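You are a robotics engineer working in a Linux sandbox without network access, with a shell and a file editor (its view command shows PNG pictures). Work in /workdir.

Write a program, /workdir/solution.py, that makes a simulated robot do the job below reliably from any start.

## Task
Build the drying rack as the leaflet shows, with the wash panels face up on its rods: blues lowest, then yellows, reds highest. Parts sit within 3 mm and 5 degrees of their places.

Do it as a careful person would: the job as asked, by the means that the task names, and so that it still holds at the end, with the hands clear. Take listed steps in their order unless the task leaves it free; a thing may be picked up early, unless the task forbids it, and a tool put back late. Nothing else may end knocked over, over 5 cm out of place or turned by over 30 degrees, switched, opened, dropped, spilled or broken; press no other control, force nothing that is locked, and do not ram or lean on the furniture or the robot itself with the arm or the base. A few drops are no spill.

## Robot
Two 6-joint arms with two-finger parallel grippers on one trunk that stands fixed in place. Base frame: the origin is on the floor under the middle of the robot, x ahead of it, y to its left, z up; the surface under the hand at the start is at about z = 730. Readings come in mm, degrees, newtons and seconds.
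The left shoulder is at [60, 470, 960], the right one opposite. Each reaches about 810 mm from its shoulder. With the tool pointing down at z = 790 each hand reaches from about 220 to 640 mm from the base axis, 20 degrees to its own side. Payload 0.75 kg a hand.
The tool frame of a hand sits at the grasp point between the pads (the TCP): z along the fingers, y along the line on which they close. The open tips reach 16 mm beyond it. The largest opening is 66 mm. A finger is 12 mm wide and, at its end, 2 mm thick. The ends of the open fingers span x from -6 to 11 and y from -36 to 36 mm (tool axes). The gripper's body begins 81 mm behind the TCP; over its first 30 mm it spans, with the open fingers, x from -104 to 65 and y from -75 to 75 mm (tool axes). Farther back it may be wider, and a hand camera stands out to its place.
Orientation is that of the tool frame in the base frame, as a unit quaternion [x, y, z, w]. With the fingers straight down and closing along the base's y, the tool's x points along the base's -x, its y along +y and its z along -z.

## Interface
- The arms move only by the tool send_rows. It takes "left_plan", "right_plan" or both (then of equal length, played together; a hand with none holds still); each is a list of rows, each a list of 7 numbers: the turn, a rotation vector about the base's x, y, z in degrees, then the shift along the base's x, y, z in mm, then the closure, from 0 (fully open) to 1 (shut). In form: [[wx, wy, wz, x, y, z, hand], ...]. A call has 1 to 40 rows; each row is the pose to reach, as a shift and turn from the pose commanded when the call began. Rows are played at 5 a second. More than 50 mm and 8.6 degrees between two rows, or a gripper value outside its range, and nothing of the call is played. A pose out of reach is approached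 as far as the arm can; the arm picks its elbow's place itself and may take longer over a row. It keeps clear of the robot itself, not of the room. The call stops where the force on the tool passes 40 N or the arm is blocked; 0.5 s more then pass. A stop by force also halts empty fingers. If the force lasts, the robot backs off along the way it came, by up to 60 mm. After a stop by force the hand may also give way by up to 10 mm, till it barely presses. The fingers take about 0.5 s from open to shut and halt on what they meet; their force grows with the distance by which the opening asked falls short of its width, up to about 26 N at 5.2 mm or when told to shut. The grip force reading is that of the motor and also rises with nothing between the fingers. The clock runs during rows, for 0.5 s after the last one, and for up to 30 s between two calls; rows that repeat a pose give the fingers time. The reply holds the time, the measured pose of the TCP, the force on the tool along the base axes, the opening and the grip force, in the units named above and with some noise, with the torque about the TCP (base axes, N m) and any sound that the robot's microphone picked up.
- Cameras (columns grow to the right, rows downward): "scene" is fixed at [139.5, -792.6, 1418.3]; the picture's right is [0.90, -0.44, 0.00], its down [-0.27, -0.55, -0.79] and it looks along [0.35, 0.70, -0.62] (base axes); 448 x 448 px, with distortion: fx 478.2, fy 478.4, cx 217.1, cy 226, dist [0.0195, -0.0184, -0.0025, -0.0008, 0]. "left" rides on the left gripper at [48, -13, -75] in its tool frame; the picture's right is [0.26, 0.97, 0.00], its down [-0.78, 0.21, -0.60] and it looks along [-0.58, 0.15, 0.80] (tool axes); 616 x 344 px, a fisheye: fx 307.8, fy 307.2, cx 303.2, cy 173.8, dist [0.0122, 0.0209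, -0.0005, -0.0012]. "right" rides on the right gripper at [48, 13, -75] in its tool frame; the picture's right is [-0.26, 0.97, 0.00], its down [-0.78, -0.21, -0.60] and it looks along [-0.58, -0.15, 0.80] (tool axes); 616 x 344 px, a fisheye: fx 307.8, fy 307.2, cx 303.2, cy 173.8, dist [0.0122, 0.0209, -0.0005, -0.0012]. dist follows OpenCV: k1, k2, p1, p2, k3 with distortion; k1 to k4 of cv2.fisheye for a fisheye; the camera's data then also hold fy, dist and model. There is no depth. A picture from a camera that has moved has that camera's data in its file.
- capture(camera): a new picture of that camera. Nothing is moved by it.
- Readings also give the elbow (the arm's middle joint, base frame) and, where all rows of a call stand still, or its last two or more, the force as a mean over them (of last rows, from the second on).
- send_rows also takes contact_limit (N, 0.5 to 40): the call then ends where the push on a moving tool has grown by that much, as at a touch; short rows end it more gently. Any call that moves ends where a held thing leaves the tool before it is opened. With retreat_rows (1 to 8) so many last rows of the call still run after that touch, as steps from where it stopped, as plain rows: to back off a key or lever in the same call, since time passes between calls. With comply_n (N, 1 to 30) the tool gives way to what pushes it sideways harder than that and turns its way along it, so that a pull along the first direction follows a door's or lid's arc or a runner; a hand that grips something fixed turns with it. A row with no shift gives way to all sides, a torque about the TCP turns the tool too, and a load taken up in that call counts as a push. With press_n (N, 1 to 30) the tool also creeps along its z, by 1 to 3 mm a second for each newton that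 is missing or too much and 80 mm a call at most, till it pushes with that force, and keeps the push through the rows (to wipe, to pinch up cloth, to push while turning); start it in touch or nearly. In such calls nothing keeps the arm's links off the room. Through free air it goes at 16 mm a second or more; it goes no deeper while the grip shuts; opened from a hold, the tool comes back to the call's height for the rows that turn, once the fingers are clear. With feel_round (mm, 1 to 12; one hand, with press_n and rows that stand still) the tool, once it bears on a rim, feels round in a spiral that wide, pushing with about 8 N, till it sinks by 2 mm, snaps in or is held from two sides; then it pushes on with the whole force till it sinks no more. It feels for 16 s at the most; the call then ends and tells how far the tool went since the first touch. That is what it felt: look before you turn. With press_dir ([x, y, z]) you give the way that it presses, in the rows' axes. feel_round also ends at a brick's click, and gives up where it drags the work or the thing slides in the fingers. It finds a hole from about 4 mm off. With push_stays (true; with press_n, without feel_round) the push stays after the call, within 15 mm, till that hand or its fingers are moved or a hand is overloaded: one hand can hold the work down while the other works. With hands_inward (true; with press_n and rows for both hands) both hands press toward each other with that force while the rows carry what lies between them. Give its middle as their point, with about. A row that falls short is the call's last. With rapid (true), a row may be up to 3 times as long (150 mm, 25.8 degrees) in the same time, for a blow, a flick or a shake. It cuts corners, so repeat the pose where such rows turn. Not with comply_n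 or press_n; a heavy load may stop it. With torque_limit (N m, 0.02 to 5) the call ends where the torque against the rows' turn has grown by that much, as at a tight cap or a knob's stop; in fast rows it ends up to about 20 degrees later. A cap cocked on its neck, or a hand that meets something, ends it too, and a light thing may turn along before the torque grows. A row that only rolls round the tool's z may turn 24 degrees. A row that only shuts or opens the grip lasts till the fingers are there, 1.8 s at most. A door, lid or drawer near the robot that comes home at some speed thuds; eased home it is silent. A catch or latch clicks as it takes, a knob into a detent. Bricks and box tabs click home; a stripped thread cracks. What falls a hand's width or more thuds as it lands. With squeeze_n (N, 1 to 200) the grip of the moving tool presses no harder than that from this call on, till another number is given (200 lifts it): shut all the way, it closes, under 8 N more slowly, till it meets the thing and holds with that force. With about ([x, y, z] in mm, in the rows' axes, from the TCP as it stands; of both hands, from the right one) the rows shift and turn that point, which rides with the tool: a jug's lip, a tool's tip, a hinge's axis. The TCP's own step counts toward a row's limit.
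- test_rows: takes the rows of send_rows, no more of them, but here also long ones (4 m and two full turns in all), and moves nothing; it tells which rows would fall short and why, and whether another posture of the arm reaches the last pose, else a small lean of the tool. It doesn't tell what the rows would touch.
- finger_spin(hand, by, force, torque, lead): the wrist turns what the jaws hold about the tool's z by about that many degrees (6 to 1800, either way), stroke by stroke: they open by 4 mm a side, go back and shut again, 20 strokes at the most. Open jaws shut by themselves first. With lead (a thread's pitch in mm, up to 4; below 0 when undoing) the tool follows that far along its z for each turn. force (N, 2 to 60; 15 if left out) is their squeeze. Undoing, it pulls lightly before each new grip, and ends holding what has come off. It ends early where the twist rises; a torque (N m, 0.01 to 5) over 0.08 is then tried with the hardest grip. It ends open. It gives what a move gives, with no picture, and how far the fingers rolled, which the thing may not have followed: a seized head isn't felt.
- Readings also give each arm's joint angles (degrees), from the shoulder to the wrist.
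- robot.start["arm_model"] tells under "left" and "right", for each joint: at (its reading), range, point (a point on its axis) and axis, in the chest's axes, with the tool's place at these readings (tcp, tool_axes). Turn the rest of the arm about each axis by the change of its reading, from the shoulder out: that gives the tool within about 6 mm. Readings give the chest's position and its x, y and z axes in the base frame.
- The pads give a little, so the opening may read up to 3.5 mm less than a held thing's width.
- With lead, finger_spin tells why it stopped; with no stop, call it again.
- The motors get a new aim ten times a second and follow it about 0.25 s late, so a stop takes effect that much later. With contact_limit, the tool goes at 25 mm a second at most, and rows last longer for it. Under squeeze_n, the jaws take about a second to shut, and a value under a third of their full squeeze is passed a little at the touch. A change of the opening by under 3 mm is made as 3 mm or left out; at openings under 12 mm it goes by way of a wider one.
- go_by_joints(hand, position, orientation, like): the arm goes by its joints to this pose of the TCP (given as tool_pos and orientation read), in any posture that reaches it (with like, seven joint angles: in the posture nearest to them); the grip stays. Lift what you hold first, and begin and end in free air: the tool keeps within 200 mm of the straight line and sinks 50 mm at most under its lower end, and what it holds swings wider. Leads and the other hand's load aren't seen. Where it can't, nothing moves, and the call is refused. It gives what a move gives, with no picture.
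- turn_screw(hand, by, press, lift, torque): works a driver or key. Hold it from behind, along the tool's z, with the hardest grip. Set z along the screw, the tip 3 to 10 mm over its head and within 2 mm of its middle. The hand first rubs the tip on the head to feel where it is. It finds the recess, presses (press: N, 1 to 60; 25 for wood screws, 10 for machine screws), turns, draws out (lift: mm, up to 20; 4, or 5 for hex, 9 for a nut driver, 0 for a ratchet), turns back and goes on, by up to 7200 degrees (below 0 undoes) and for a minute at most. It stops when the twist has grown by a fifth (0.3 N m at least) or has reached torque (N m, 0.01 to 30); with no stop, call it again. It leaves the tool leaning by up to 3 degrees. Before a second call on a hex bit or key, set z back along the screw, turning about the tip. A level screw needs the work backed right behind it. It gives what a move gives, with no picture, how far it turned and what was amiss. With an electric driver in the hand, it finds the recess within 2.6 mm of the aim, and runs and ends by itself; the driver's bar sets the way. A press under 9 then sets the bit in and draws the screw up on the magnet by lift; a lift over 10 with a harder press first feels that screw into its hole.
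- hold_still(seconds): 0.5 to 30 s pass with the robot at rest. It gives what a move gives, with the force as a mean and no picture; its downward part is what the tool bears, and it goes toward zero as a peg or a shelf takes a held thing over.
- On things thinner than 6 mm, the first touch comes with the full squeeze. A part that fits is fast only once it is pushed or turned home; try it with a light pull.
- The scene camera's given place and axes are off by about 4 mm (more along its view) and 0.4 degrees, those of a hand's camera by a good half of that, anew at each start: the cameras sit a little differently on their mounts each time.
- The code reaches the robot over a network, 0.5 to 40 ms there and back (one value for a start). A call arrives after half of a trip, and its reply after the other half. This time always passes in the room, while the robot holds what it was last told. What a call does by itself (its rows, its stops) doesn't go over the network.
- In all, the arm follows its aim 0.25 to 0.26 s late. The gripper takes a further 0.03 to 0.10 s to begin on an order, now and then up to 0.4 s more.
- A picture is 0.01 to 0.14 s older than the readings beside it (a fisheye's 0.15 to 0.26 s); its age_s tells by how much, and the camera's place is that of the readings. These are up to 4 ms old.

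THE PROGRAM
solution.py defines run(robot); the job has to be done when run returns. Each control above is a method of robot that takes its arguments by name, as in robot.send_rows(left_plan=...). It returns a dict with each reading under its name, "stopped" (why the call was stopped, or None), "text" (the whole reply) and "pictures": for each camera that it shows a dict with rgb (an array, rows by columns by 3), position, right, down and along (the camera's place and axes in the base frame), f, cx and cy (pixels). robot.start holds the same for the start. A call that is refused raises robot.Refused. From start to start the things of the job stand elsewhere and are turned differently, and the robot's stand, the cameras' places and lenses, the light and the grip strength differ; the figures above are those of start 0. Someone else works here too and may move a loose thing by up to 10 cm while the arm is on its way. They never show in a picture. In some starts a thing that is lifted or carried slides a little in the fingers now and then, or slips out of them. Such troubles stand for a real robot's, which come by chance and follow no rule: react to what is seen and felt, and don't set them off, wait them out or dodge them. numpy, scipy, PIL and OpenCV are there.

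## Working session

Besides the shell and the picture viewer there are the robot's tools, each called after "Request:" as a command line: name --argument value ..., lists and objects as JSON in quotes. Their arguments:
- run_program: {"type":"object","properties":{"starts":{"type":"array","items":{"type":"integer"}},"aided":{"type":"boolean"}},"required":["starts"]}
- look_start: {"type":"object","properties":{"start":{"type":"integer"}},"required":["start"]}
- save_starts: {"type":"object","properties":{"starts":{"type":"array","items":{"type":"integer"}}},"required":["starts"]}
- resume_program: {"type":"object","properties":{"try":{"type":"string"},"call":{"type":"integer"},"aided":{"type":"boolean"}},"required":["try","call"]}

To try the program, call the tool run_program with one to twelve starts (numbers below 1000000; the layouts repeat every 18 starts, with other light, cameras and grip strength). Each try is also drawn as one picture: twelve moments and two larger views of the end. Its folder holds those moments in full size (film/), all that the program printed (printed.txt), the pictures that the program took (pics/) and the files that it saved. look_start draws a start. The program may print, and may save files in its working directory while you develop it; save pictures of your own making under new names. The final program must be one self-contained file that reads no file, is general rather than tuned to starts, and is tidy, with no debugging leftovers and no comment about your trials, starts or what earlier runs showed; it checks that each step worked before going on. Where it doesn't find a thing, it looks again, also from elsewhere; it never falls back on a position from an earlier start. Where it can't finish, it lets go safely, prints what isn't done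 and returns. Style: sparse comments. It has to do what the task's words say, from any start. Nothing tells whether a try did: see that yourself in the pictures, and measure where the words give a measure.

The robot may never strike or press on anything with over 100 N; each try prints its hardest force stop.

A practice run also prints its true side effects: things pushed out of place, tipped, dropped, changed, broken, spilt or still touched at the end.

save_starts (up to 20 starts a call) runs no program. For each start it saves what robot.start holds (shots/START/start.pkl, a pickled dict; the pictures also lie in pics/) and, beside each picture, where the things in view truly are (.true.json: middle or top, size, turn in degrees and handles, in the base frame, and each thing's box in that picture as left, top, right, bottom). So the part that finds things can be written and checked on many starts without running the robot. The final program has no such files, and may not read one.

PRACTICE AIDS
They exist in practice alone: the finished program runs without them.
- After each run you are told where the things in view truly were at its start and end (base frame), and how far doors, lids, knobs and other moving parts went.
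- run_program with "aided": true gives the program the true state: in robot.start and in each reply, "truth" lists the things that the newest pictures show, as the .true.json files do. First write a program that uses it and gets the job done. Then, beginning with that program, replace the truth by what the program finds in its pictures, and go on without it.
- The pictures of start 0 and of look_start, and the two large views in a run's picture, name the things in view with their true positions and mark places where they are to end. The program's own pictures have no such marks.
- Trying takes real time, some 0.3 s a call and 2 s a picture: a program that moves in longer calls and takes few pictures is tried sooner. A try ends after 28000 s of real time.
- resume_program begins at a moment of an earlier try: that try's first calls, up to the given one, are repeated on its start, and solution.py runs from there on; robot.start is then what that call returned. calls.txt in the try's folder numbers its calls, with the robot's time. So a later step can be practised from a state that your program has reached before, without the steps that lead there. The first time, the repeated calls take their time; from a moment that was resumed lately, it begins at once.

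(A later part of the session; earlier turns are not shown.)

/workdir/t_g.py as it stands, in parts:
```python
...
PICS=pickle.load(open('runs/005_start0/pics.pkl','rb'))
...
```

View /workdir/v/a.png

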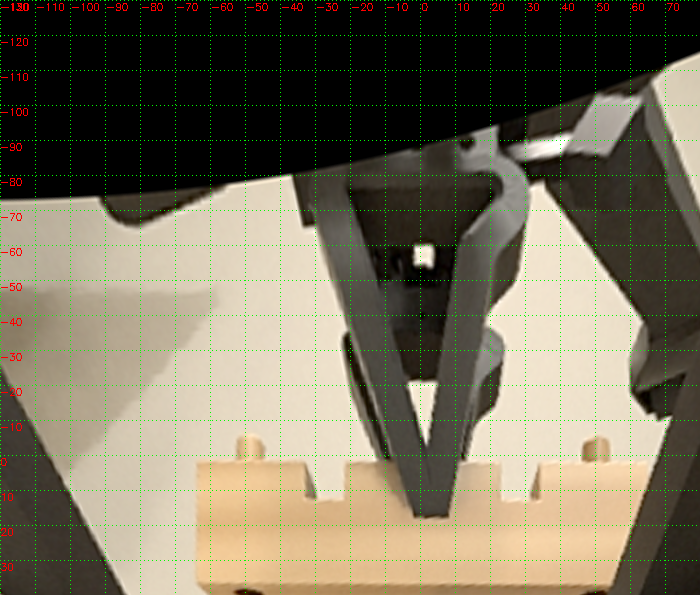

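View /workdir/v/b.png

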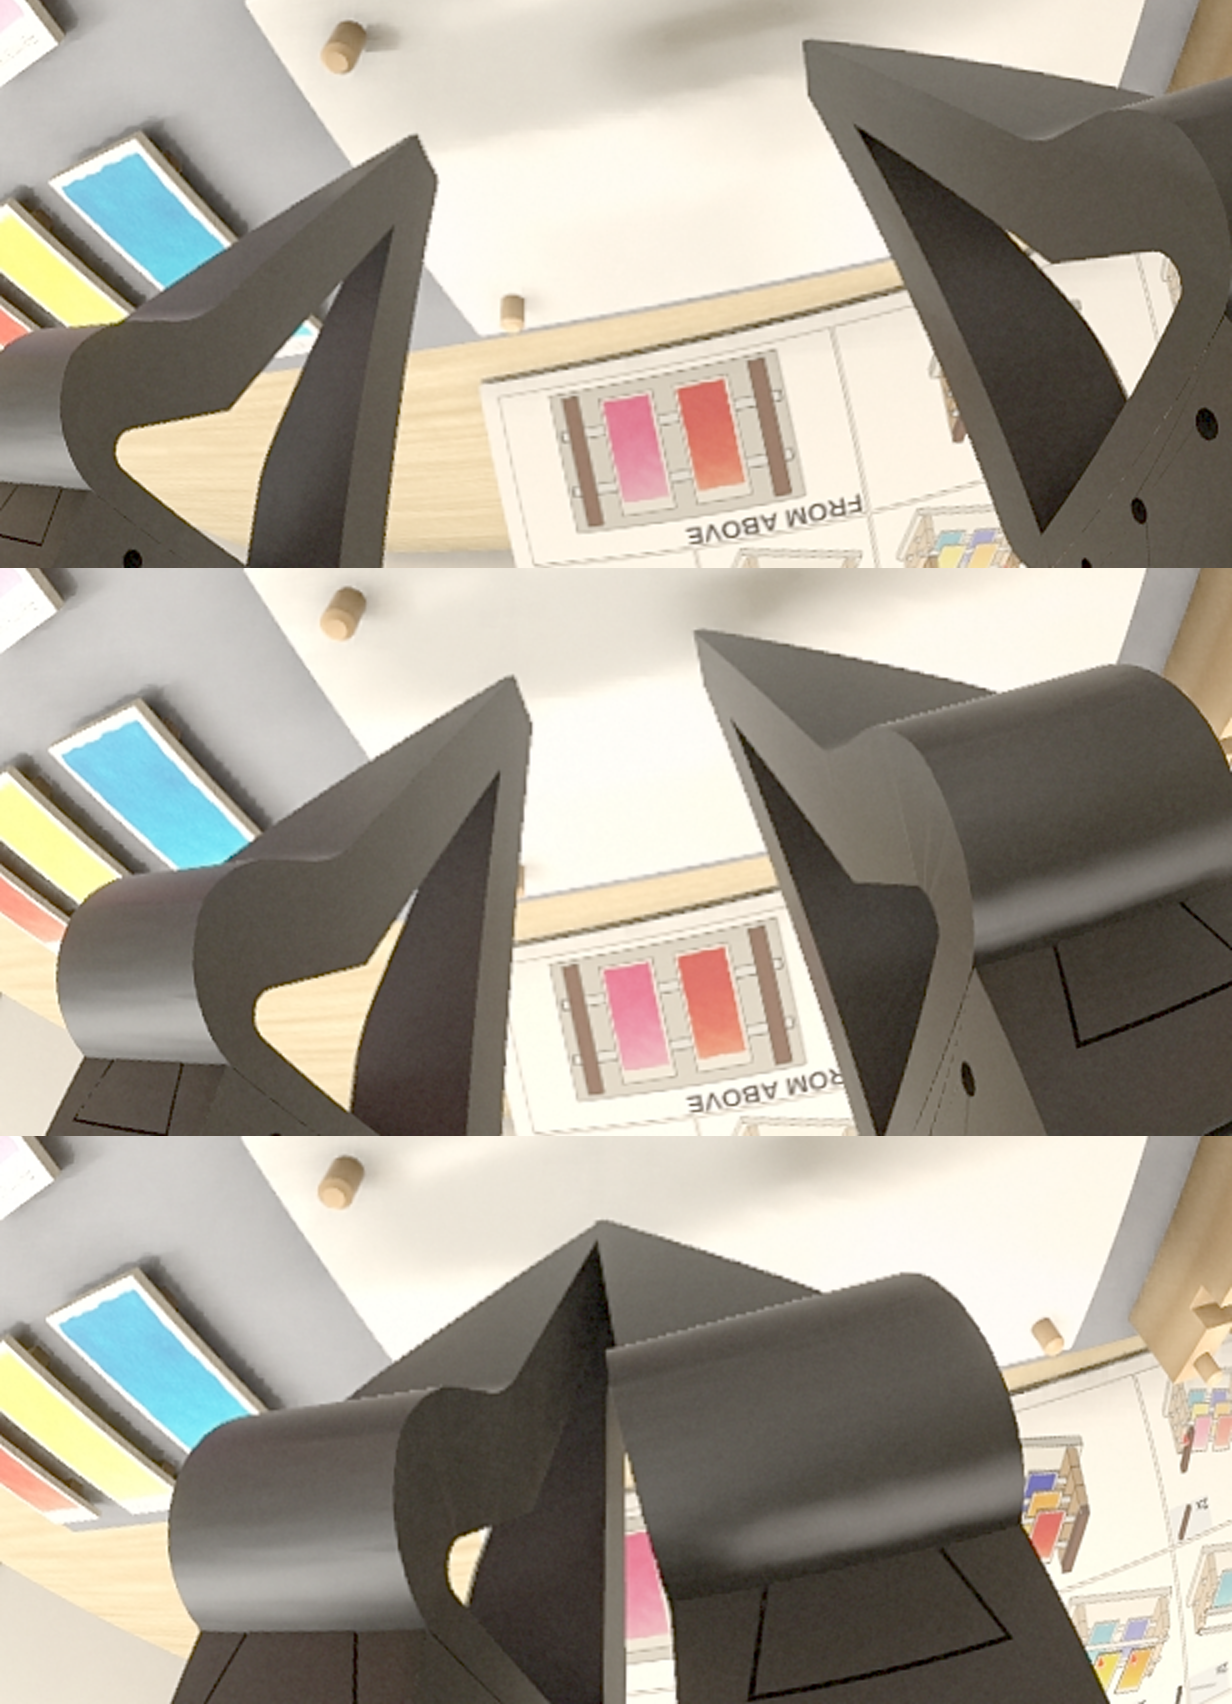

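```bash
cd /workdir && ls -la . src runs && cat src/geo.py src/kin.py
```

```text
.:
total 104
drwxr-xr-x  8 agent agent 4096 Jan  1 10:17 .
drwxr-xr-x 22 root  root  4096 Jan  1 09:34 ..
-rw-r--r--  1 agent agent  439 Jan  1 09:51 P.pkl
-rw-r--r--  1 agent agent 1359 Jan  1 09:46 cal1.py
-rw-r--r--  1 agent agent  612 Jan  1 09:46 cal2.py
-rw-r--r--  1 agent agent 1492 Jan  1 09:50 cal3.py
-rw-r--r--  1 agent agent  768 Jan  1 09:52 cal4.py
-rw-r--r--  1 agent agent 1880 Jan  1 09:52 cal5.py
-rw-r--r--  1 agent agent 1751 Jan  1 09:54 cal6.py
-rw-r--r--  1 agent agent  785 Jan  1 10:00 cal7.py
-rw-r--r--  1 agent agent 7731 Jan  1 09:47 cal_eng.py
-rw-r--r--  1 agent agent  608 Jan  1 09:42 cam0.py
-rw-r--r--  1 agent agent  845 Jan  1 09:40 mont.py
drwxr-xr-x  2 agent agent 4096 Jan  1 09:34 pics
drwxr-xr-x 12 agent agent 4096 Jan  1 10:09 runs
drwxr-xr-x 20 agent agent 4096 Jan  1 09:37 shots
-rw-r--r--  1 agent agent 7450 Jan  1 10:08 solution.py
drwxr-xr-x  2 agent agent 4096 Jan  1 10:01 src
drwxr-xr-x  3 agent agent 4096 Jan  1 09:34 start0
-rw-r--r--  1 agent agent  708 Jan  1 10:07 t_fr.py
-rw-r--r--  1 agent agent 1285 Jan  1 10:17 t_g.py
-rw-r--r--  1 agent agent  578 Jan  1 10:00 t_kin.py
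drwxr-xr-x  2 agent agent 4096 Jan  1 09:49 v

runs:
total 48
drwxr-xr-x 12 agent agent 4096 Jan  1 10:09 .
drwxr-xr-x  8 agent agent 4096 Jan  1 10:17 ..
drwxr-xr-x  3 agent agent 4096 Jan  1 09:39 002_start2
drwxr-xr-x  4 agent agent 4096 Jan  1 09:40 003_start0
drwxr-xr-x  4 agent agent 4096 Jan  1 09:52 004_start0
drwxr-xr-x  4 agent agent 4096 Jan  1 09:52 004_start3
drwxr-xr-x  4 agent agent 4096 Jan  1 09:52 004_start6
drwxr-xr-x  4 agent agent 4096 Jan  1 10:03 005_start0
drwxr-xr-x  4 agent agent 4096 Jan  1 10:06 006_start0
drwxr-xr-x  4 agent agent 4096 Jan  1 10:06 006_start19
drwxr-xr-x  4 agent agent 4096 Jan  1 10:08 007_start0
drwxr-xr-x  4 agent agent 4096 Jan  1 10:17 008_start0

src:
total 28
drwxr-xr-x 2 agent agent 4096 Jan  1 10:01 .
drwxr-xr-x 8 agent agent 4096 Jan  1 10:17 ..
-rw-r--r-- 1 agent agent 1772 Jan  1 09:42 explore_base.py
-rw-r--r-- 1 agent agent 2585 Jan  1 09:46 geo.py
-rw-r--r-- 1 agent agent 3079 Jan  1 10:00 kin.py
-rw-r--r-- 1 agent agent 1435 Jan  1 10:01 model0.py
-rw-r--r-- 1 agent agent 3047 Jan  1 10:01 xarm.py
import numpy as np
import cv2
from scipy.spatial.transform import Rotation

X, Y, Z = np.eye(3)


def rot(vec):
    return Rotation.from_rotvec(vec, degrees=True).as_matrix()


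def rotvec(R):
    return Rotation.from_matrix(R).as_rotvec(degrees=True)


def pose(p=(0, 0, 0), R=np.eye(3)):
    T = np.eye(4)
    T[:3, :3], T[:3, 3] = R, p
    return T


def inv(T):
    return pose(-T[:3, :3].T @ T[:3, 3], T[:3, :3].T)


def apply(T, P):
    return np.asarray(P, float) @ T[:3, :3].T + T[:3, 3]


def unit(v):
    return v / np.maximum(np.linalg.norm(v, axis=-1, keepdims=True), 1e-9)


def nudged(T, d):
    """T shifted by d[:3] and turned about its own origin by d[3:], in the outer axes."""
    return pose(T[:3, 3] + d[:3], rot(d[3:]) @ T[:3, :3])


def gap(A, B):
    """The nudge that takes B to A."""
    return np.r_[A[:3, 3] - B[:3, 3], rotvec(A[:3, :3] @ B[:3, :3].T)]


class Lens:
    def __init__(self, pic):
        self.f = np.array([pic['f'], pic.get('fy', pic['f'])])
        self.c = np.array([pic['cx'], pic['cy']])
        self.k = np.array(pic.get('dist', np.zeros(5)), float)
        self.fisheye = pic.get('model') == 'fisheye'
        self.h, self.w = pic['rgb'].shape[:2]

    def project(self, P):
        x, y, z = P[..., 0], P[..., 1], P[..., 2]
        k = self.k
        if self.fisheye:
            r = np.hypot(x, y) + 1e-9
            a = np.arctan2(r, z)
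            b = np.minimum(a * a, 2.5)
            s = a * (1 + b * (k[0] + b * (k[1] + b * (k[2] + b * k[3])))) / r
            u, v = x * s, y * s
        else:
            z = np.maximum(z, 1.0)
            x, y = x / z, y / z
            b = np.minimum(x * x + y * y, 1.2)
            s = 1 + b * (k[0] + b * (k[1] + b * k[4]))
            u = x * s + 2 * k[2] * x * y + k[3] * (b + 2 * x * x)
            v = y * s + k[2] * (b + 2 * y * y) + 2 * k[3] * x * y
        return np.stack([u, v], -1) * self.f + self.c

    def rays(self, uv):
        K = np.array([[self.f[0], 0, self.c[0]], [0, self.f[1], self.c[1]], [0, 0, 1]])
        undo = cv2.fisheye.undistortPoints if self.fisheye else cv2.undistortPoints
        n = undo(np.array(uv, float).reshape(-1, 1, 2), K, self.k).reshape(-1, 2)
        return unit(np.c_[n, np.ones(len(n))])

    def inside(self, uv, margin=0):
        return ((uv[..., 0] >= margin) & (uv[..., 0] <= self.w - 1 - margin)
                & (uv[..., 1] >= margin) & (uv[..., 1] <= self.h - 1 - margin))


def camera_pose(pic):
    R = np.stack([pic['right'], pic['down'], pic['along']], 1)
    return pose(pic['position'], Rotation.from_matrix(R).as_matrix())


def spin(axis, deg):
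    a = np.radians(deg)
    x, y, z = axis
    K = np.array([[0, -z, y], [z, 0, -x], [-y, x, 0]])
    return np.eye(3) + np.sin(a) * K + (1 - np.cos(a)) * K @ K


def turn_about(axis, a, b):
    return np.degrees(np.arctan2(axis @ cross(a, b), a @ b - (a @ axis) * (b @ axis)))


def cross(a, b):
    return np.array([a[1] * b[2] - a[2] * b[1], a[2] * b[0] - a[0] * b[2], a[0] * b[1] - a[1] * b[0]])


class Chain:
    """Kinematics of one arm, in the base frame."""

    def __init__(self, model, chest):
        self.used = [j for j, a in enumerate(model['axis']) if np.any(a)]
        self.at = np.array(model['at'])[self.used]
        self.range = np.array(model['range'])[self.used]
        self.axis = unit(np.array(model['axis'])[self.used]) @ chest[:3, :3].T
        self.point = apply(chest, np.array(model['point'])[self.used])
        self.home = chest @ pose(model['tcp'], rot(rotvec(np.array(model['tool_axes']).T)))
        self.shoulder, elbow, wrist = self.point[[1, 2, 4]]
        self.wrist = apply(inv(self.home), wrist)
        self.upper, self.fore = elbow - self.shoulder, wrist - elbow
        self.out = cross(self.axis[1], Z)

    def forward(self, q, with_axes=False):
        R, p, axes = np.eye(3), np.zeros(3), []
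        for a, c, d in zip(self.axis, self.point, q - self.at):
            axes.append((R @ a, R @ c + p))
            S = spin(a, d)
            R, p = R @ S, p + R @ (c - S @ c)
        T = pose(p, R) @ self.home
        return (T, axes) if with_axes else T

    def jacobian(self, q, at=None):
        T, axes = self.forward(q, True)
        at = T[:3, 3] if at is None else at
        return np.array([np.r_[np.radians(cross(a, at - c)), a] for a, c in axes]).T

    def stretch(self, T):
        return np.linalg.norm(apply(T, self.wrist) - self.shoulder)

    def solve(self, T):
        """Joint angles, elbow up; beyond reach, those of the stretched arm."""
        w = apply(T, self.wrist) - self.shoulder
        a, b = np.linalg.norm(self.upper), np.linalg.norm(self.fore)
        d = np.clip(np.linalg.norm(w), 50, a + b - 0.01)
        rise = np.arctan2(w[2], np.hypot(w[0], w[1]))
        up = rise + np.arccos((a * a + d * d - b * b) / (2 * a * d))
        fore = rise - np.arccos((b * b + d * d - a * a) / (2 * b * d))
        dq = np.zeros(6)
        dq[0] = turn_about(self.axis[0], self.out, w)
        dq[1] = np.degrees(np.arctan2(self.upper[2], self.upper @ self.out) - up)
        dq[2] = np.degrees(np.arctan2(self.fore[2], self.fore @ self.out) - fore) - dq[1]
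        R = (spin(self.axis[0], dq[0]) @ spin(self.axis[1], dq[1] + dq[2])).T @ T[:3, :3]
        x0, z0 = self.home[:3, 0], self.home[:3, 2]
        bend = np.degrees(np.arccos(np.clip(self.fore @ R[:, 2] / b, -1, 1)))
        dq[4] = bend - turn_about(self.axis[4], self.fore, z0)
        bent = spin(self.axis[4], dq[4])
        dq[3] = turn_about(self.axis[3], bent @ z0, R[:, 2])
        dq[5] = turn_about(self.axis[5], x0, (spin(self.axis[3], dq[3]) @ bent).T @ R[:, 0])
        return (self.at + dq + 180) % 360 - 180
```

```bash
cd /workdir && cat src/xarm.py src/model0.py src/explore_base.py && cat cal_eng.py && cat t_g.py
```

```text
import pickle,time
np.set_printoptions(precision=1,suppress=True,linewidth=200)
DOWN=np.diag([-1.,1,-1])
CAL={'left':[0.89, 0.34, -0.12, -3.07, -1.51, 1.65, -0.5, -2.31, -2.63, 0.11, 0.07, 0.06, -5.03, -2.47, 1.2],
'right':[-0.58, -0.63, 0.15, 2.41, -1.17, -0.01, -1.16, 2.7, 0.64, 0.18, 0.05, 0.04, -3.67, -1.47, -1.6]}
OUT=open('out.txt','w');PICS=[]
def say(*a): print(*a,file=OUT,flush=True)
class Arm:
    def __init__(s,robot,h):
        s.r=robot;s.h=h;s.ch=Chain(MODEL[h],pose((0,0,960)));s.x=np.array(CAL[h]);s.g=0
        s.take(robot.start);s.cmd=s.read.copy()
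        s.dead=np.array([.3,.65,.9,.1,.25,.12]);s.bias=np.array([0,.1,-.35,0,0,0]);s.side=np.zeros(6)
    def take(s,o):
        s.o=o;s.read=pose(o[s.h+'_tool_pos'],Rotation.from_quat(o[s.h+'_orientation']).as_matrix())
        s.q=s.ch.solve(s.read);s.T=s.fix(s.q)@s.read
    def fix(s,q): return pose(s.x[12:])@s.ch.forward(q+s.x[:6])@inv(s.ch.forward(q))
    def joints(s,T): return s.ch.solve(pose(-s.x[12:])@T)-s.x[:6]
    def send(s,cmd,step=30,hold=0,**k):
        d=gap(cmd,s.cmd);n=min(40-hold,int(max(np.linalg.norm(d[:3])/step,np.linalg.norm(d[3:])/8))+1)
        rows=[[*map(float,d[3:]*(i+1)/n),*map(float,d[:3]*(i+1)/n),s.g] for i in range(n)];rows+=[rows[-1]]*hold
        o=s.r.send_rows(**{s.h+'_plan':rows},**k);s.cmd=cmd;s.take(o)
        if o['stopped']: say('STOP',o['text'])
        return o
    def go(s,T,tol=None,n=8,**k):
        assert s.ch.stretch(T)<603,(T,s.ch.stretch(T))
        qt=s.joints(T);Tr=inv(s.fix(qt))@T;qt=s.ch.solve(Tr)
        for it in range(n):
            e=qt-s.q;qc=s.ch.solve(s.cmd);q0=s.q
            act=np.abs(e)>np.array([.02,.03,.04,.08,.08,.1])
            s.side=np.where(act,np.sign(e),s.side)
            qn=np.where(act,qt+s.bias+s.dead*s.side,qc-.3*(qc-s.q-s.bias))
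            s.send(s.ch.forward(qn)@inv(s.ch.forward(qt))@Tr,**k);k={}
            lead=s.ch.solve(s.cmd)-s.q;miss=lead-(s.bias+s.dead*s.side)
            far=np.abs(s.q-q0).max()>1.5
            if not far: s.bias=s.bias+np.where(act,miss*.6,0);s.dead=np.maximum(s.dead+np.where(act,miss*s.side*.25,0),.03)
            err=gap(s.T,T)
            if tol is None: break
            if VERB: say('  ',it,'err',err,'lead',np.round(lead*100),'dead',np.round(s.dead*100),'bias',np.round(s.bias*100))
            if np.abs(err[:3]).max()<tol and np.abs(err[3:]).max()<tol*.7: break
        say(s.h,T[:3,3],'it',it,'err',err,'F',s.o[s.h+'_force'],s.o[s.h+'_opening'],s.o[s.h+'_grip_force'])
    def grip(s,w,**k):
        s.g=1-w/66;s.send(s.cmd,hold=2,**k);say('grip',w,s.o[s.h+'_opening'],s.o[s.h+'_grip_force'],s.T[:3,3])
    def cap(s,tag=''):
        s.take(s.r.hold_still(seconds=.5))
        o=s.r.capture(camera=s.h);p=o['pictures'][s.h]
        C=s.fix(s.q)@camera_pose(p)@pose(s.x[6:9],rot(s.x[9:12]))
        PICS.append(dict(h=s.h,pic=p,C=C,T=s.T.copy(),tag=tag,open=s.o[s.h+'_opening']))
        say('cap',len(PICS)-1,tag);pickle.dump(PICS,open('pics.pkl','wb'))
def P(p,tilt=0,yaw=0): return pose(p,rot(Z*yaw)@rot(-Y*tilt)@DOWN)
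VERB=True
MODEL={'left': {'at': [51.17, 13.48, 0.0, 85.62, 0.02, 82.19, 50.88], 'range': [[-175.0, 175.0], [-104.0, 70.0], [0.0, 0.0], [2.0, 178.0], [-175.0, 175.0], [-105.0, 126.0], [-175.0, 175.0]], 'point': [[60.0, 470.0, -48.0], [60.0, 470.0, 0.0], [60.0, 470.0, 0.0], [140.2, 370.4, 277.9], [264.0, 216.6, 246.2], [325.9, 139.7, 230.4], [324.4, 141.5, 125.7]], 'axis': [[0.0, 0.0, -1.0], [0.779, 0.6271, 0.0], [0.0, 0.0, 0.0], [0.779, 0.6271, 0.0], [-0.6192, 0.7692, 0.1582], [0.7789, 0.6271, -0.0004], [0.0144, -0.0173, 0.9997]], 'slides': [False, False, False, False, False, False, False], 'tcp': [323.1, 143.1, 30.7], 'tool_axes': [[-0.9999, 0.0039, 0.0137], [0.0042, 0.9998, 0.0172], [-0.0136, 0.0173, -0.9998]]}, 'right': {'at': [52.46, 19.37, 0.0, 68.19, 0.05, 93.75, 52.1], 'range': [[-175.0, 175.0], [-104.0, 70.0], [0.0, 0.0], [2.0, 178.0], [-175.0, 175.0], [-105.0, 126.0], [-175.0, 175.0]], 'point': [[60.0, -470.0, -48.1], [60.0, -470.0, 0.0], [60.0, -470.0, 0.0], [154.9, -346.5, 263.3], [276.6, -188.1, 271.8], [337.5, -108.9, 276.0], [336.0, -110.7, 171.3]], 'axis': [[0.0, 0.0, 1.0], [-0.7929, 0.6093, 0.0], [0.0, 0.0, 0.0], [-0.7929, 0.6093, 0.0], [0.6088, 0.7922, 0.0426], [-0.7929, 0.6093, 0.0009], [-0.0146, -0.0175, -0.9997]], 'slides': [False, False, False, False, False, False, False], 'tcp': [334.7, -112.4, 76.3], 'tool_axes': [[-0.9999, -0.0054, 0.0139], [-0.0056, 0.9998, -0.0175], [-0.0138, -0.0175, -0.9998]]}}
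import numpy as np, pickle, time
from scipy.spatial.transform import Rotation as Rot
np.set_printoptions(precision=1,suppress=True,linewidth=200)
DOWN=np.array([[-1.,0,0],[0,1,0],[0,0,-1]])
def R(ax,d): return Rot.from_euler(ax,d,degrees=True).as_matrix()
LOG=[]
class Arm:
    def __init__(s,robot,h):
        s.r=robot;s.h=h;s.o=robot.start
        s.p=np.array(robot.start[h+'_tool_pos']);s.R=Rot.from_quat(robot.start[h+'_orientation']).as_matrix();s.g=0
        s.sh=np.array([60,470 if h=='left' else -470,960.])
    def ok(s,p,Rm): return np.linalg.norm(np.array(p)-200*Rm[:,2]-s.sh)<600
    def go(s,p,Rm,g=None,step=40,hold=1,quiet=False,**k):
        if not s.ok(p,Rm):
            print('skip',p);return None
        if g is not None: s.g=g
        d=np.array(p)-s.p; w=Rot.from_matrix(Rm@s.R.T).as_rotvec(degrees=True)
        n=min(40-hold,int(max(np.linalg.norm(d)/step,np.linalg.norm(w)/8))+1)
        rows=[[*map(float,w*(i+1)/n),*map(float,d*(i+1)/n),s.g] for i in range(n)]
        rows+=[rows[-1]]*hold
        o=s.r.send_rows(**{s.h+'_plan':rows},**k);s.o=o
        s.p=np.array(p,float);s.R=Rm
        e=Rot.from_matrix(Rot.from_quat(o[s.h+'_orientation']).as_matrix()@Rm.T).as_rotvec(degrees=True)
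        if not quiet: print(s.h,np.array(p),'err',np.array(o[s.h+'_tool_pos'])-s.p,e,'F',o[s.h+'_force'],o[s.h+'_opening'],o['stopped'])
        LOG.append(('go',s.h,s.p,s.R,{k:v for k,v in o.items() if k not in('pictures','truth','text')}))
        return o
    def cap(s,cam=None):
        o=s.r.capture(camera=cam or s.h)
        LOG.append(('cap',cam or s.h,o['pictures'][cam or s.h],{k:v for k,v in s.o.items() if k not in('pictures','truth','text')},o.get('truth')))
def save(robot):
    pickle.dump((dict(robot.start),LOG),open('log.pkl','wb'))
# calibration-only edge engine with free shape parameters
import sys; sys.path.insert(0,'src')
from geo import *
from cal1 import fk,jac,tool
import pickle
from scipy.optimize import least_squares
P0=dict(mx0=275,mx1=600,my0=-475,my1=390,bx=509,by=-40,bl=70,bw=110,bz=754,px=52,py=90,pr=4,ph=9,
        sh=38,nx=30,nw=6,nd=11,spx=52,spr=3.5,rz=753.5,rr=5,rl=106,pz=755,c1x=389,c1y=42,c2x=389,c2y=-123,cl=65,cw=8,ch=14)
def box_edges(lo,hi,skip_bottom=False):
    lo=np.array(lo,float);hi=np.array(hi,float);E=[]
    for a in range(3):
        b,c=(a+1)%3,(a+2)%3
        for sb in(0,1):
            for sc in (0,1):
                p=lo.copy();p[b]=(lo,hi)[sb][b];p[c]=(lo,hi)[sc][c];q=p.copy();q[a]=hi[a]
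                if skip_bottom and a!=2 and p[2]==lo[2]: continue
                E.append((p,q,np.eye(3)[b]*(2*sb-1),np.eye(3)[c]*(2*sc-1)))
    return E
def prism_edges(prof,hw):
    E=[];n=len(prof);prof=np.array(prof,float)
    N=[unit(np.array([(prof[(i+1)%n]-prof[i])[1],0,-(prof[(i+1)%n]-prof[i])[0]])) for i in range(n)]
    for i in range(n):
        a,b=prof[i],prof[(i+1)%n]
        for s in(-1,1): E.append((np.array([a[0],s*hw,a[1]]),np.array([b[0],s*hw,b[1]]),N[i],Y*s))
        E.append((np.array([a[0],-hw,a[1]]),np.array([a[0],hw,a[1]]),N[i],N[i-1]))
    return E
def side(P):
    h=P['sh'];a=P['nx']+P['nw'];b=P['nx']-P['nw'];d=h-P['nd']
    prof=[(-65,0),(65,0),(65,h),(a,h),(a,d),(b,d),(b,h),(-b,h),(-b,d),(-a,d),(-a,h),(-65,h)]
    boxes=[((-65,-8,0),(65,8,d)),((-65,-8,d),(-a,8,h)),((-b,-8,d),(b,8,h)),((a,-8,d),(65,8,h))]
    cyl=[(np.array([s*P['spx'],0,h]),np.array([s*P['spx'],0,45.5]),P['spr']) for s in(-1,1)]
    return prism_edges(prof,8),boxes,cyl
def blk(lo,hi,**k): return box_edges(lo,hi,**k),[(lo,hi)],[]
def scene(P,things):
    x0=min(t['centre'][0] for t in things if t['name']=='rack rod')-300
    y0=max(t['centre'][1] for t in things if t['name']=='rack rod')-240
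    O=pose((x0,y0,0));S=[]
    S.append(('mat',O,*blk((P['mx0'],P['my0'],730),(P['mx1'],P['my1'],742),skip_bottom=True)))
    e,b,_=blk((-P['bl'],-P['bw'],742),(P['bl'],P['bw'],P['bz']))
    S.append(('base',O@pose((P['bx'],P['by'],0)),e,b,[(np.array([i*P['px'],j*P['py'],P['bz']]),np.array([i*P['px'],j*P['py'],P['bz']+P['ph']-1.5]),P['pr']) for i in(-1,1) for j in(-1,1)]))
    for x,y in((300,240),(340,240),(380,240),(420,240),(300,-45),(340,-45)):
        S.append(('rod',O@pose((x,y,P['rz'])),[],[((-4,-105,-4),(4,105,4))],[(-Y*P['rl'],Y*P['rl'],P['rr'])]))
    for x in(364,516):
        for y in(-245,-330,-415): S.append(('panel',O@pose((x,y,P['pz'])),[e for e in box_edges((-58,-26,-4),(58,26,0)) if e[0][2]==0],[((-58,-26,-4),(58,26,0))],[]))
    for c in('c1','c2'): S.append(('cap',O@pose((P[c+'x'],P[c+'y'],742)),*blk((-P['cw'],-P['cl'],0),(P['cw'],P['cl'],P['ch']))))
    for t in things:
        if t['name']=='notched side' and t['tilt']==0:
            S.append(('side',pose((*t['centre'][:2],742),rot(Z*(t['yaw']+90))),*side(P)))
    return S
def samples(S,eye,counts=None):
    """points, tangents, facing flag, names"""
    A=[];Tg=[];F=[];Nm=[];cn=[];k=0
    for name,T,E,B,C in S:
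        e=apply(inv(T),eye);pts=[];tg=[];f=[]
        segs=[(p,q,max((e-p)@n1,(e-p)@n2)>0) for p,q,n1,n2 in E]
        for p,q,r in C:
            a=unit(q-p);v=(e-p)-a*((e-p)@a);d=np.linalg.norm(v);v/=d;d=max(d,r*1.01);w=np.cross(a,v)
            for s in(-1,1):
                o=r*(v*r/d+s*w*np.sqrt(1-(r/d)**2));segs.append((p+o,q+o,True))
        for p,q,fa in segs:
            n=counts[k] if counts else max(2,int(np.linalg.norm(q-p)/(10 if name=='mat' else 5)));k+=1;cn.append(n)
            t=((np.arange(n)+.8)/(n+.6))[:,None];pts.append(p+(q-p)*t);tg.append(np.tile(unit(q-p),(n,1)));f+= [fa]*n
        A.append(apply(T,np.vstack(pts)));Tg.append(np.vstack(tg)@T[:3,:3].T);F+=f;Nm+=[name]*len(f)
    return np.vstack(A),np.vstack(Tg),np.array(F),np.array(Nm),cn
def hidden(S,eye,A):
    h=np.zeros(len(A),bool)
    for name,T,E,B,C in S:
        Ti=inv(T);e=apply(Ti,eye);d=apply(Ti,A)-e;d=np.where(np.abs(d)<1e-9,1e-9,d)
        for lo,hi in B:
            t0=(np.array(lo)+.15-e)/d;t1=(np.array(hi)-.15-e)/d
            n=np.minimum(t0,t1).max(1);f=np.maximum(t0,t1).min(1)
            h|=(n<f)&(n<1)&(f>0)
    return h
def prep(pic,mask):
    im=pic['rgb'].astype(np.float32)
    return dict(im=cv2.GaussianBlur(im,(0,0),.8),mask=mask,lens=Lens(pic),rgb=pic['rgb'])
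def visible(V,S,C):
    A,Tg,F,Nm,cn=samples(S,C[:3,3]);Ci=inv(C);Pc=apply(Ci,A);uv=V['lens'].project(Pc)
    ok=F&V['lens'].inside(uv,3)&(Pc[:,2]>5);i=np.nonzero(ok)[0]
    i=i[~V['mask'][uv[i,1].round().astype(int),uv[i,0].round().astype(int)]]
    i=i[~hidden(S,C[:3,3],A[i])]
    t=unit(V['lens'].project(apply(Ci,A[i]+Tg[i]*.1))-uv[i]);n=np.c_[-t[:,1],t[:,0]]
    return i,A[i],uv[i],n,Nm[i],cn
def profile(V,uv,n,W,step=.5):
    s=np.arange(-W-1,W+1.01,step);t=np.c_[n[:,1],-n[:,0]];acc=0
    for o in(-1.5,0,1.5):
        q=(uv[:,None]+n[:,None]*s[None,:,None]+o*t[:,None]).astype(np.float32)
        acc=acc+cv2.remap(V['im'],q[...,0],q[...,1],cv2.INTER_LINEAR,borderMode=cv2.BORDER_REPLICATE)/3
    g=np.linalg.norm(acc[:,2:]-acc[:,:-2],axis=2)/(2*step)
    return s[1:-1],g
def match(V,uv,n,W):
    s,g=profile(V,uv,n,W)
    pk=(g[:,1:-1]>=g[:,:-2])&(g[:,1:-1]>g[:,2:])&(g[:,1:-1]>4)
    sc=np.where(pk,np.sqrt(g[:,1:-1])*np.exp(-.5*(s[1:-1]/(W*.7))**2),0);j=sc.argmax(1)+1;r=np.arange(len(uv))
    a,b,c=g[r,j-1],g[r,j],g[r,j+1];d=s[j]+.5*.5*(a-c)/np.minimum(a-2*b+c,-1e-6)
    return d,sc.max(1)>0
def coarse(V,S,C,rng=7):
    i,A,uv,n,Nm,_=visible(V,S,C);Pc=apply(inv(C),A)
    im=cv2.GaussianBlur(np.sqrt(V['im']),(0,0),1.5);gx=cv2.Sobel(im,cv2.CV_32F,1,0)/8;gy=cv2.Sobel(im,cv2.CV_32F,0,1)/8
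    ang=np.arange(8)*np.pi/8
    G=np.stack([np.linalg.norm(gx*np.cos(a)+gy*np.sin(a),axis=2) for a in ang]);G=G-np.roll(G,4,0);G=np.tanh(np.maximum(G,0)/.4);G[:,V['mask']]=.3
    G=np.stack([cv2.GaussianBlur(g,(0,0),1.5) for g in G])
    b=np.round(np.arctan2(n[:,1],n[:,0])/(np.pi/8)).astype(int)%8
    w=np.where(np.isin(Nm,['mat','base']),2.,np.where(Nm=='side',.4,1))
    best=(-1,None)
    g=np.arange(-rng,rng+.01,.5)
    for rz in np.arange(-rng,rng+.01,1.):
        Rs=Rotation.from_rotvec([(a,c,rz) for a in g for c in g],degrees=True).as_matrix()
        u=V['lens'].project(np.einsum('nk,mkj->mnj',Pc,Rs));ins=V['lens'].inside(u);u=u.round().astype(int)
        sc=(np.where(ins,G[b[None],np.clip(u[...,1],0,343),np.clip(u[...,0],0,615)],.3)*w).sum(1)/w.sum()
        if sc.max()>best[0]: best=(sc.max(),Rs[sc.argmax()])
    return C@pose(R=best[1]),best[0]
def refine(V,S,C,Ws=(10,8,6,5,4,3,2.5,2,2)):
    for W in Ws:
        i,A,uv,n,Nm,_=visible(V,S,C);d,ok=match(V,uv,n,W);A,tgt,n=A[ok],(uv+n*d[:,None])[ok],n[ok]
        f=lambda x:np.r_[((V['lens'].project(apply(inv(nudged(C,x)),A))-tgt)*n).sum(1),x*.05]
        r=least_squares(f,np.zeros(6),loss='cauchy',f_scale=W/4,max_nfev=8);C=nudged(C,r.x)
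    res=r.fun[:-6]
    return C,(np.abs(res)<1).sum()/len(ok),len(ok)
def draw(V,S,C,scale=2):
    im=cv2.resize(V['rgb'][:,:,::-1],None,fx=scale,fy=scale,interpolation=cv2.INTER_CUBIC)
    i,A,uv,n,Nm,_=visible(V,S,C)
    for u in (uv+.5)*scale-.5: cv2.circle(im,(int(round(u[0]*16)),int(round(u[1]*16))),16,(0,255,0),-1,cv2.LINE_AA,4)
    return im
def loadrun(run):
    st,LOG=pickle.load(open(f'runs/{run}/log.pkl','rb'))
    caps=[e for e in LOG if e[0]=='cap'];masks={}
    for h in('left','right'):
        ims=[e[2]['rgb'].max(2) for e in caps if e[1]==h]
        if ims:
            m=(np.percentile(ims,85,axis=0)<95).astype(np.uint8)
            masks[h]=cv2.dilate(m,np.ones((9,9),np.uint8))>0
    th={(t['name'],tuple(t['centre'])):t for t in st['truth']}
    return st,caps,masks,list(th.values())
import pickle,sys
exec(open('src/geo.py').read())
np.set_printoptions(precision=1,suppress=True,linewidth=200)
PICS=pickle.load(open('runs/005_start0/pics.pkl','rb'))
def rect(k,O,u,v,ur,vr,s=4,grid=10):
    p=PICS[k];L=Lens(p['pic']);U,V=np.meshgrid(np.arange(*ur,1/s),np.arange(*vr,1/s))
    W=np.array(O)+U[...,None]*u+V[...,None]*v;q=L.project(apply(inv(p['C']),W)).astype(np.float32)
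    im=cv2.remap((255*(p['pic']['rgb'][:,:,::-1]/255.)**.7).astype(np.uint8),q[...,0],q[...,1],cv2.INTER_CUBIC)
    if grid:
      for a in range(int(np.ceil(ur[0]/grid))*grid,int(ur[1]),grid):
        x=int((a-ur[0])*s);im[::4,x]=(0,255,0);cv2.putText(im,str(a),(x+1,10),0,.33,(0,0,255),1)
      for a in range(int(np.ceil(vr[0]/grid))*grid,int(vr[1]),grid):
        y=int((a-vr[0])*s);im[y,::4]=(0,255,0);cv2.putText(im,str(a),(0,y+10),0,.33,(0,0,255),1)
    return im
if __name__=='__main__':
    for k,p in enumerate(PICS): print(k,p['h'],p['tag'],p['T'][:3,3],end=' | ')
    T=PICS[19]['T']
    a=rect(21,T[:3,3]+T[:3,1]*-9,T[:3,0],T[:3,2],(-120,80),(-130,40),3.5)
    cv2.imwrite('v/a.png',a)
    ims=[cv2.resize((255*(PICS[k]['pic']['rgb'][:,:,::-1]/255.)**.5).astype(np.uint8),None,fx=2,fy=2,interpolation=cv2.INTER_CUBIC)[120:] for k in(0,2,4)]
    cv2.imwrite('v/b.png',np.vstack(ims))
```

View /workdir/start0/pics/000_scene.png

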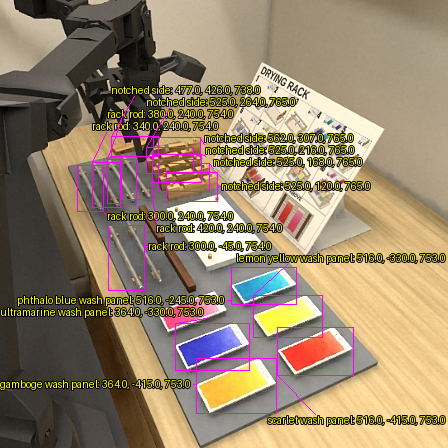

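```bash
cd /workdir && export OMP_NUM_THREADS=1 && cat > t_h.py <<'E'
from t_g import *
ims=[cv2.resize(PICS[k]['pic']['rgb'][:,:,::-1],None,fx=1.5,fy=1.5,interpolation=cv2.INTER_CUBIC) for k in(12,13,14)]
cv2.imwrite('v/a.png',np.vstack(ims))
for k,p in enumerate(PICS): print(k,p['h'],p['tag'],p['T'][:3,3],p['C'][:3,3])
E
python3 t_h.py; ls start0/pics; cat start0/pics/000_scene.json
```

```text
0 right finger66 [465.  -80.5 813.5] [404.3 -70.4 877.3]
1 right finger50 [465.7 -80.4 813.3] [404.8 -70.2 877.2]
2 right finger30 [465.6 -80.9 813.1] [404.8 -70.4 877.1]
3 right finger16 [466.  -80.  812.5] [405.2 -70.1 876.2]
4 right finger0 [465.9 -81.  812.4] [405.1 -70.4 876. ]
5 right peg [ 456.5 -134.1  802.2] [ 387.5 -123.7  856.8]
6 right peg [ 438.6 -137.   798.2] [ 352.3 -126.5  819. ]
7 right rodend [ 352.3 -151.4  806.9] [ 321.2 -188.4  881.2]
8 right capend [ 380.  -149.9  800.9] [ 369.5 -234.1  828.7]
9 right rodend [ 330.2 -171.2  799.5] [ 319.1 -255.5  827.6]
10 right panel [ 431.1 -241.7  799.7] [ 343.4 -232.   812.5]
11 right panel [ 357.5 -271.6  789. ] [ 366.8 -184.6  803.6]
12 right leaflet [ 544.7 -101.2  834. ] [465.2 -94.3 874.3]
13 right leaflet [ 583.9 -122.2  803.1] [ 496.  -111.6  816.6]
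14 right leaflet [585.  -78.2 806. ] [496.3 -66.5 811.6]
15 left above [525.6 119.4 859.1] [474.8 105.8 934.5]
16 left pre [525.5 121.8 777.2] [474.9 108.3 853. ]
17 left held [525.7 121.7 777.7] [475.  108.3 853.4]
18 left held [525.1 120.8 860.3] [474.5 106.7 935.6]
19 left held [430.4  60.3 929.5] [ 379.8   46.4 1005.1]
20 right observe [430.6 -63.2 838.7] [ 417.7 -147.4  808.6]
21 right observe [437.1 -24.6 850.8] [ 426.8 -112.3  833.4]
22 right under [437.6 -24.1 851.9] [ 427.  -111.9  834.6]
000_left.json
000_left.png
000_right.json
000_right.png
000_scene.json
000_scene.png
{"position": [139.5, -792.6, 1418.3], "right": [0.8967, -0.4426, 0.0], "down": [-0.2738, -0.5546, -0.7858], "along": [0.3478, 0.7047, -0.6184], "f": 478.2, "cx": 217.1, "cy": 226.0, "fy": 478.4, "dist": [0.0195, -0.0184, -0.0025, -0.0008, 0], "model": "radial", "age_s": 0.03}
```

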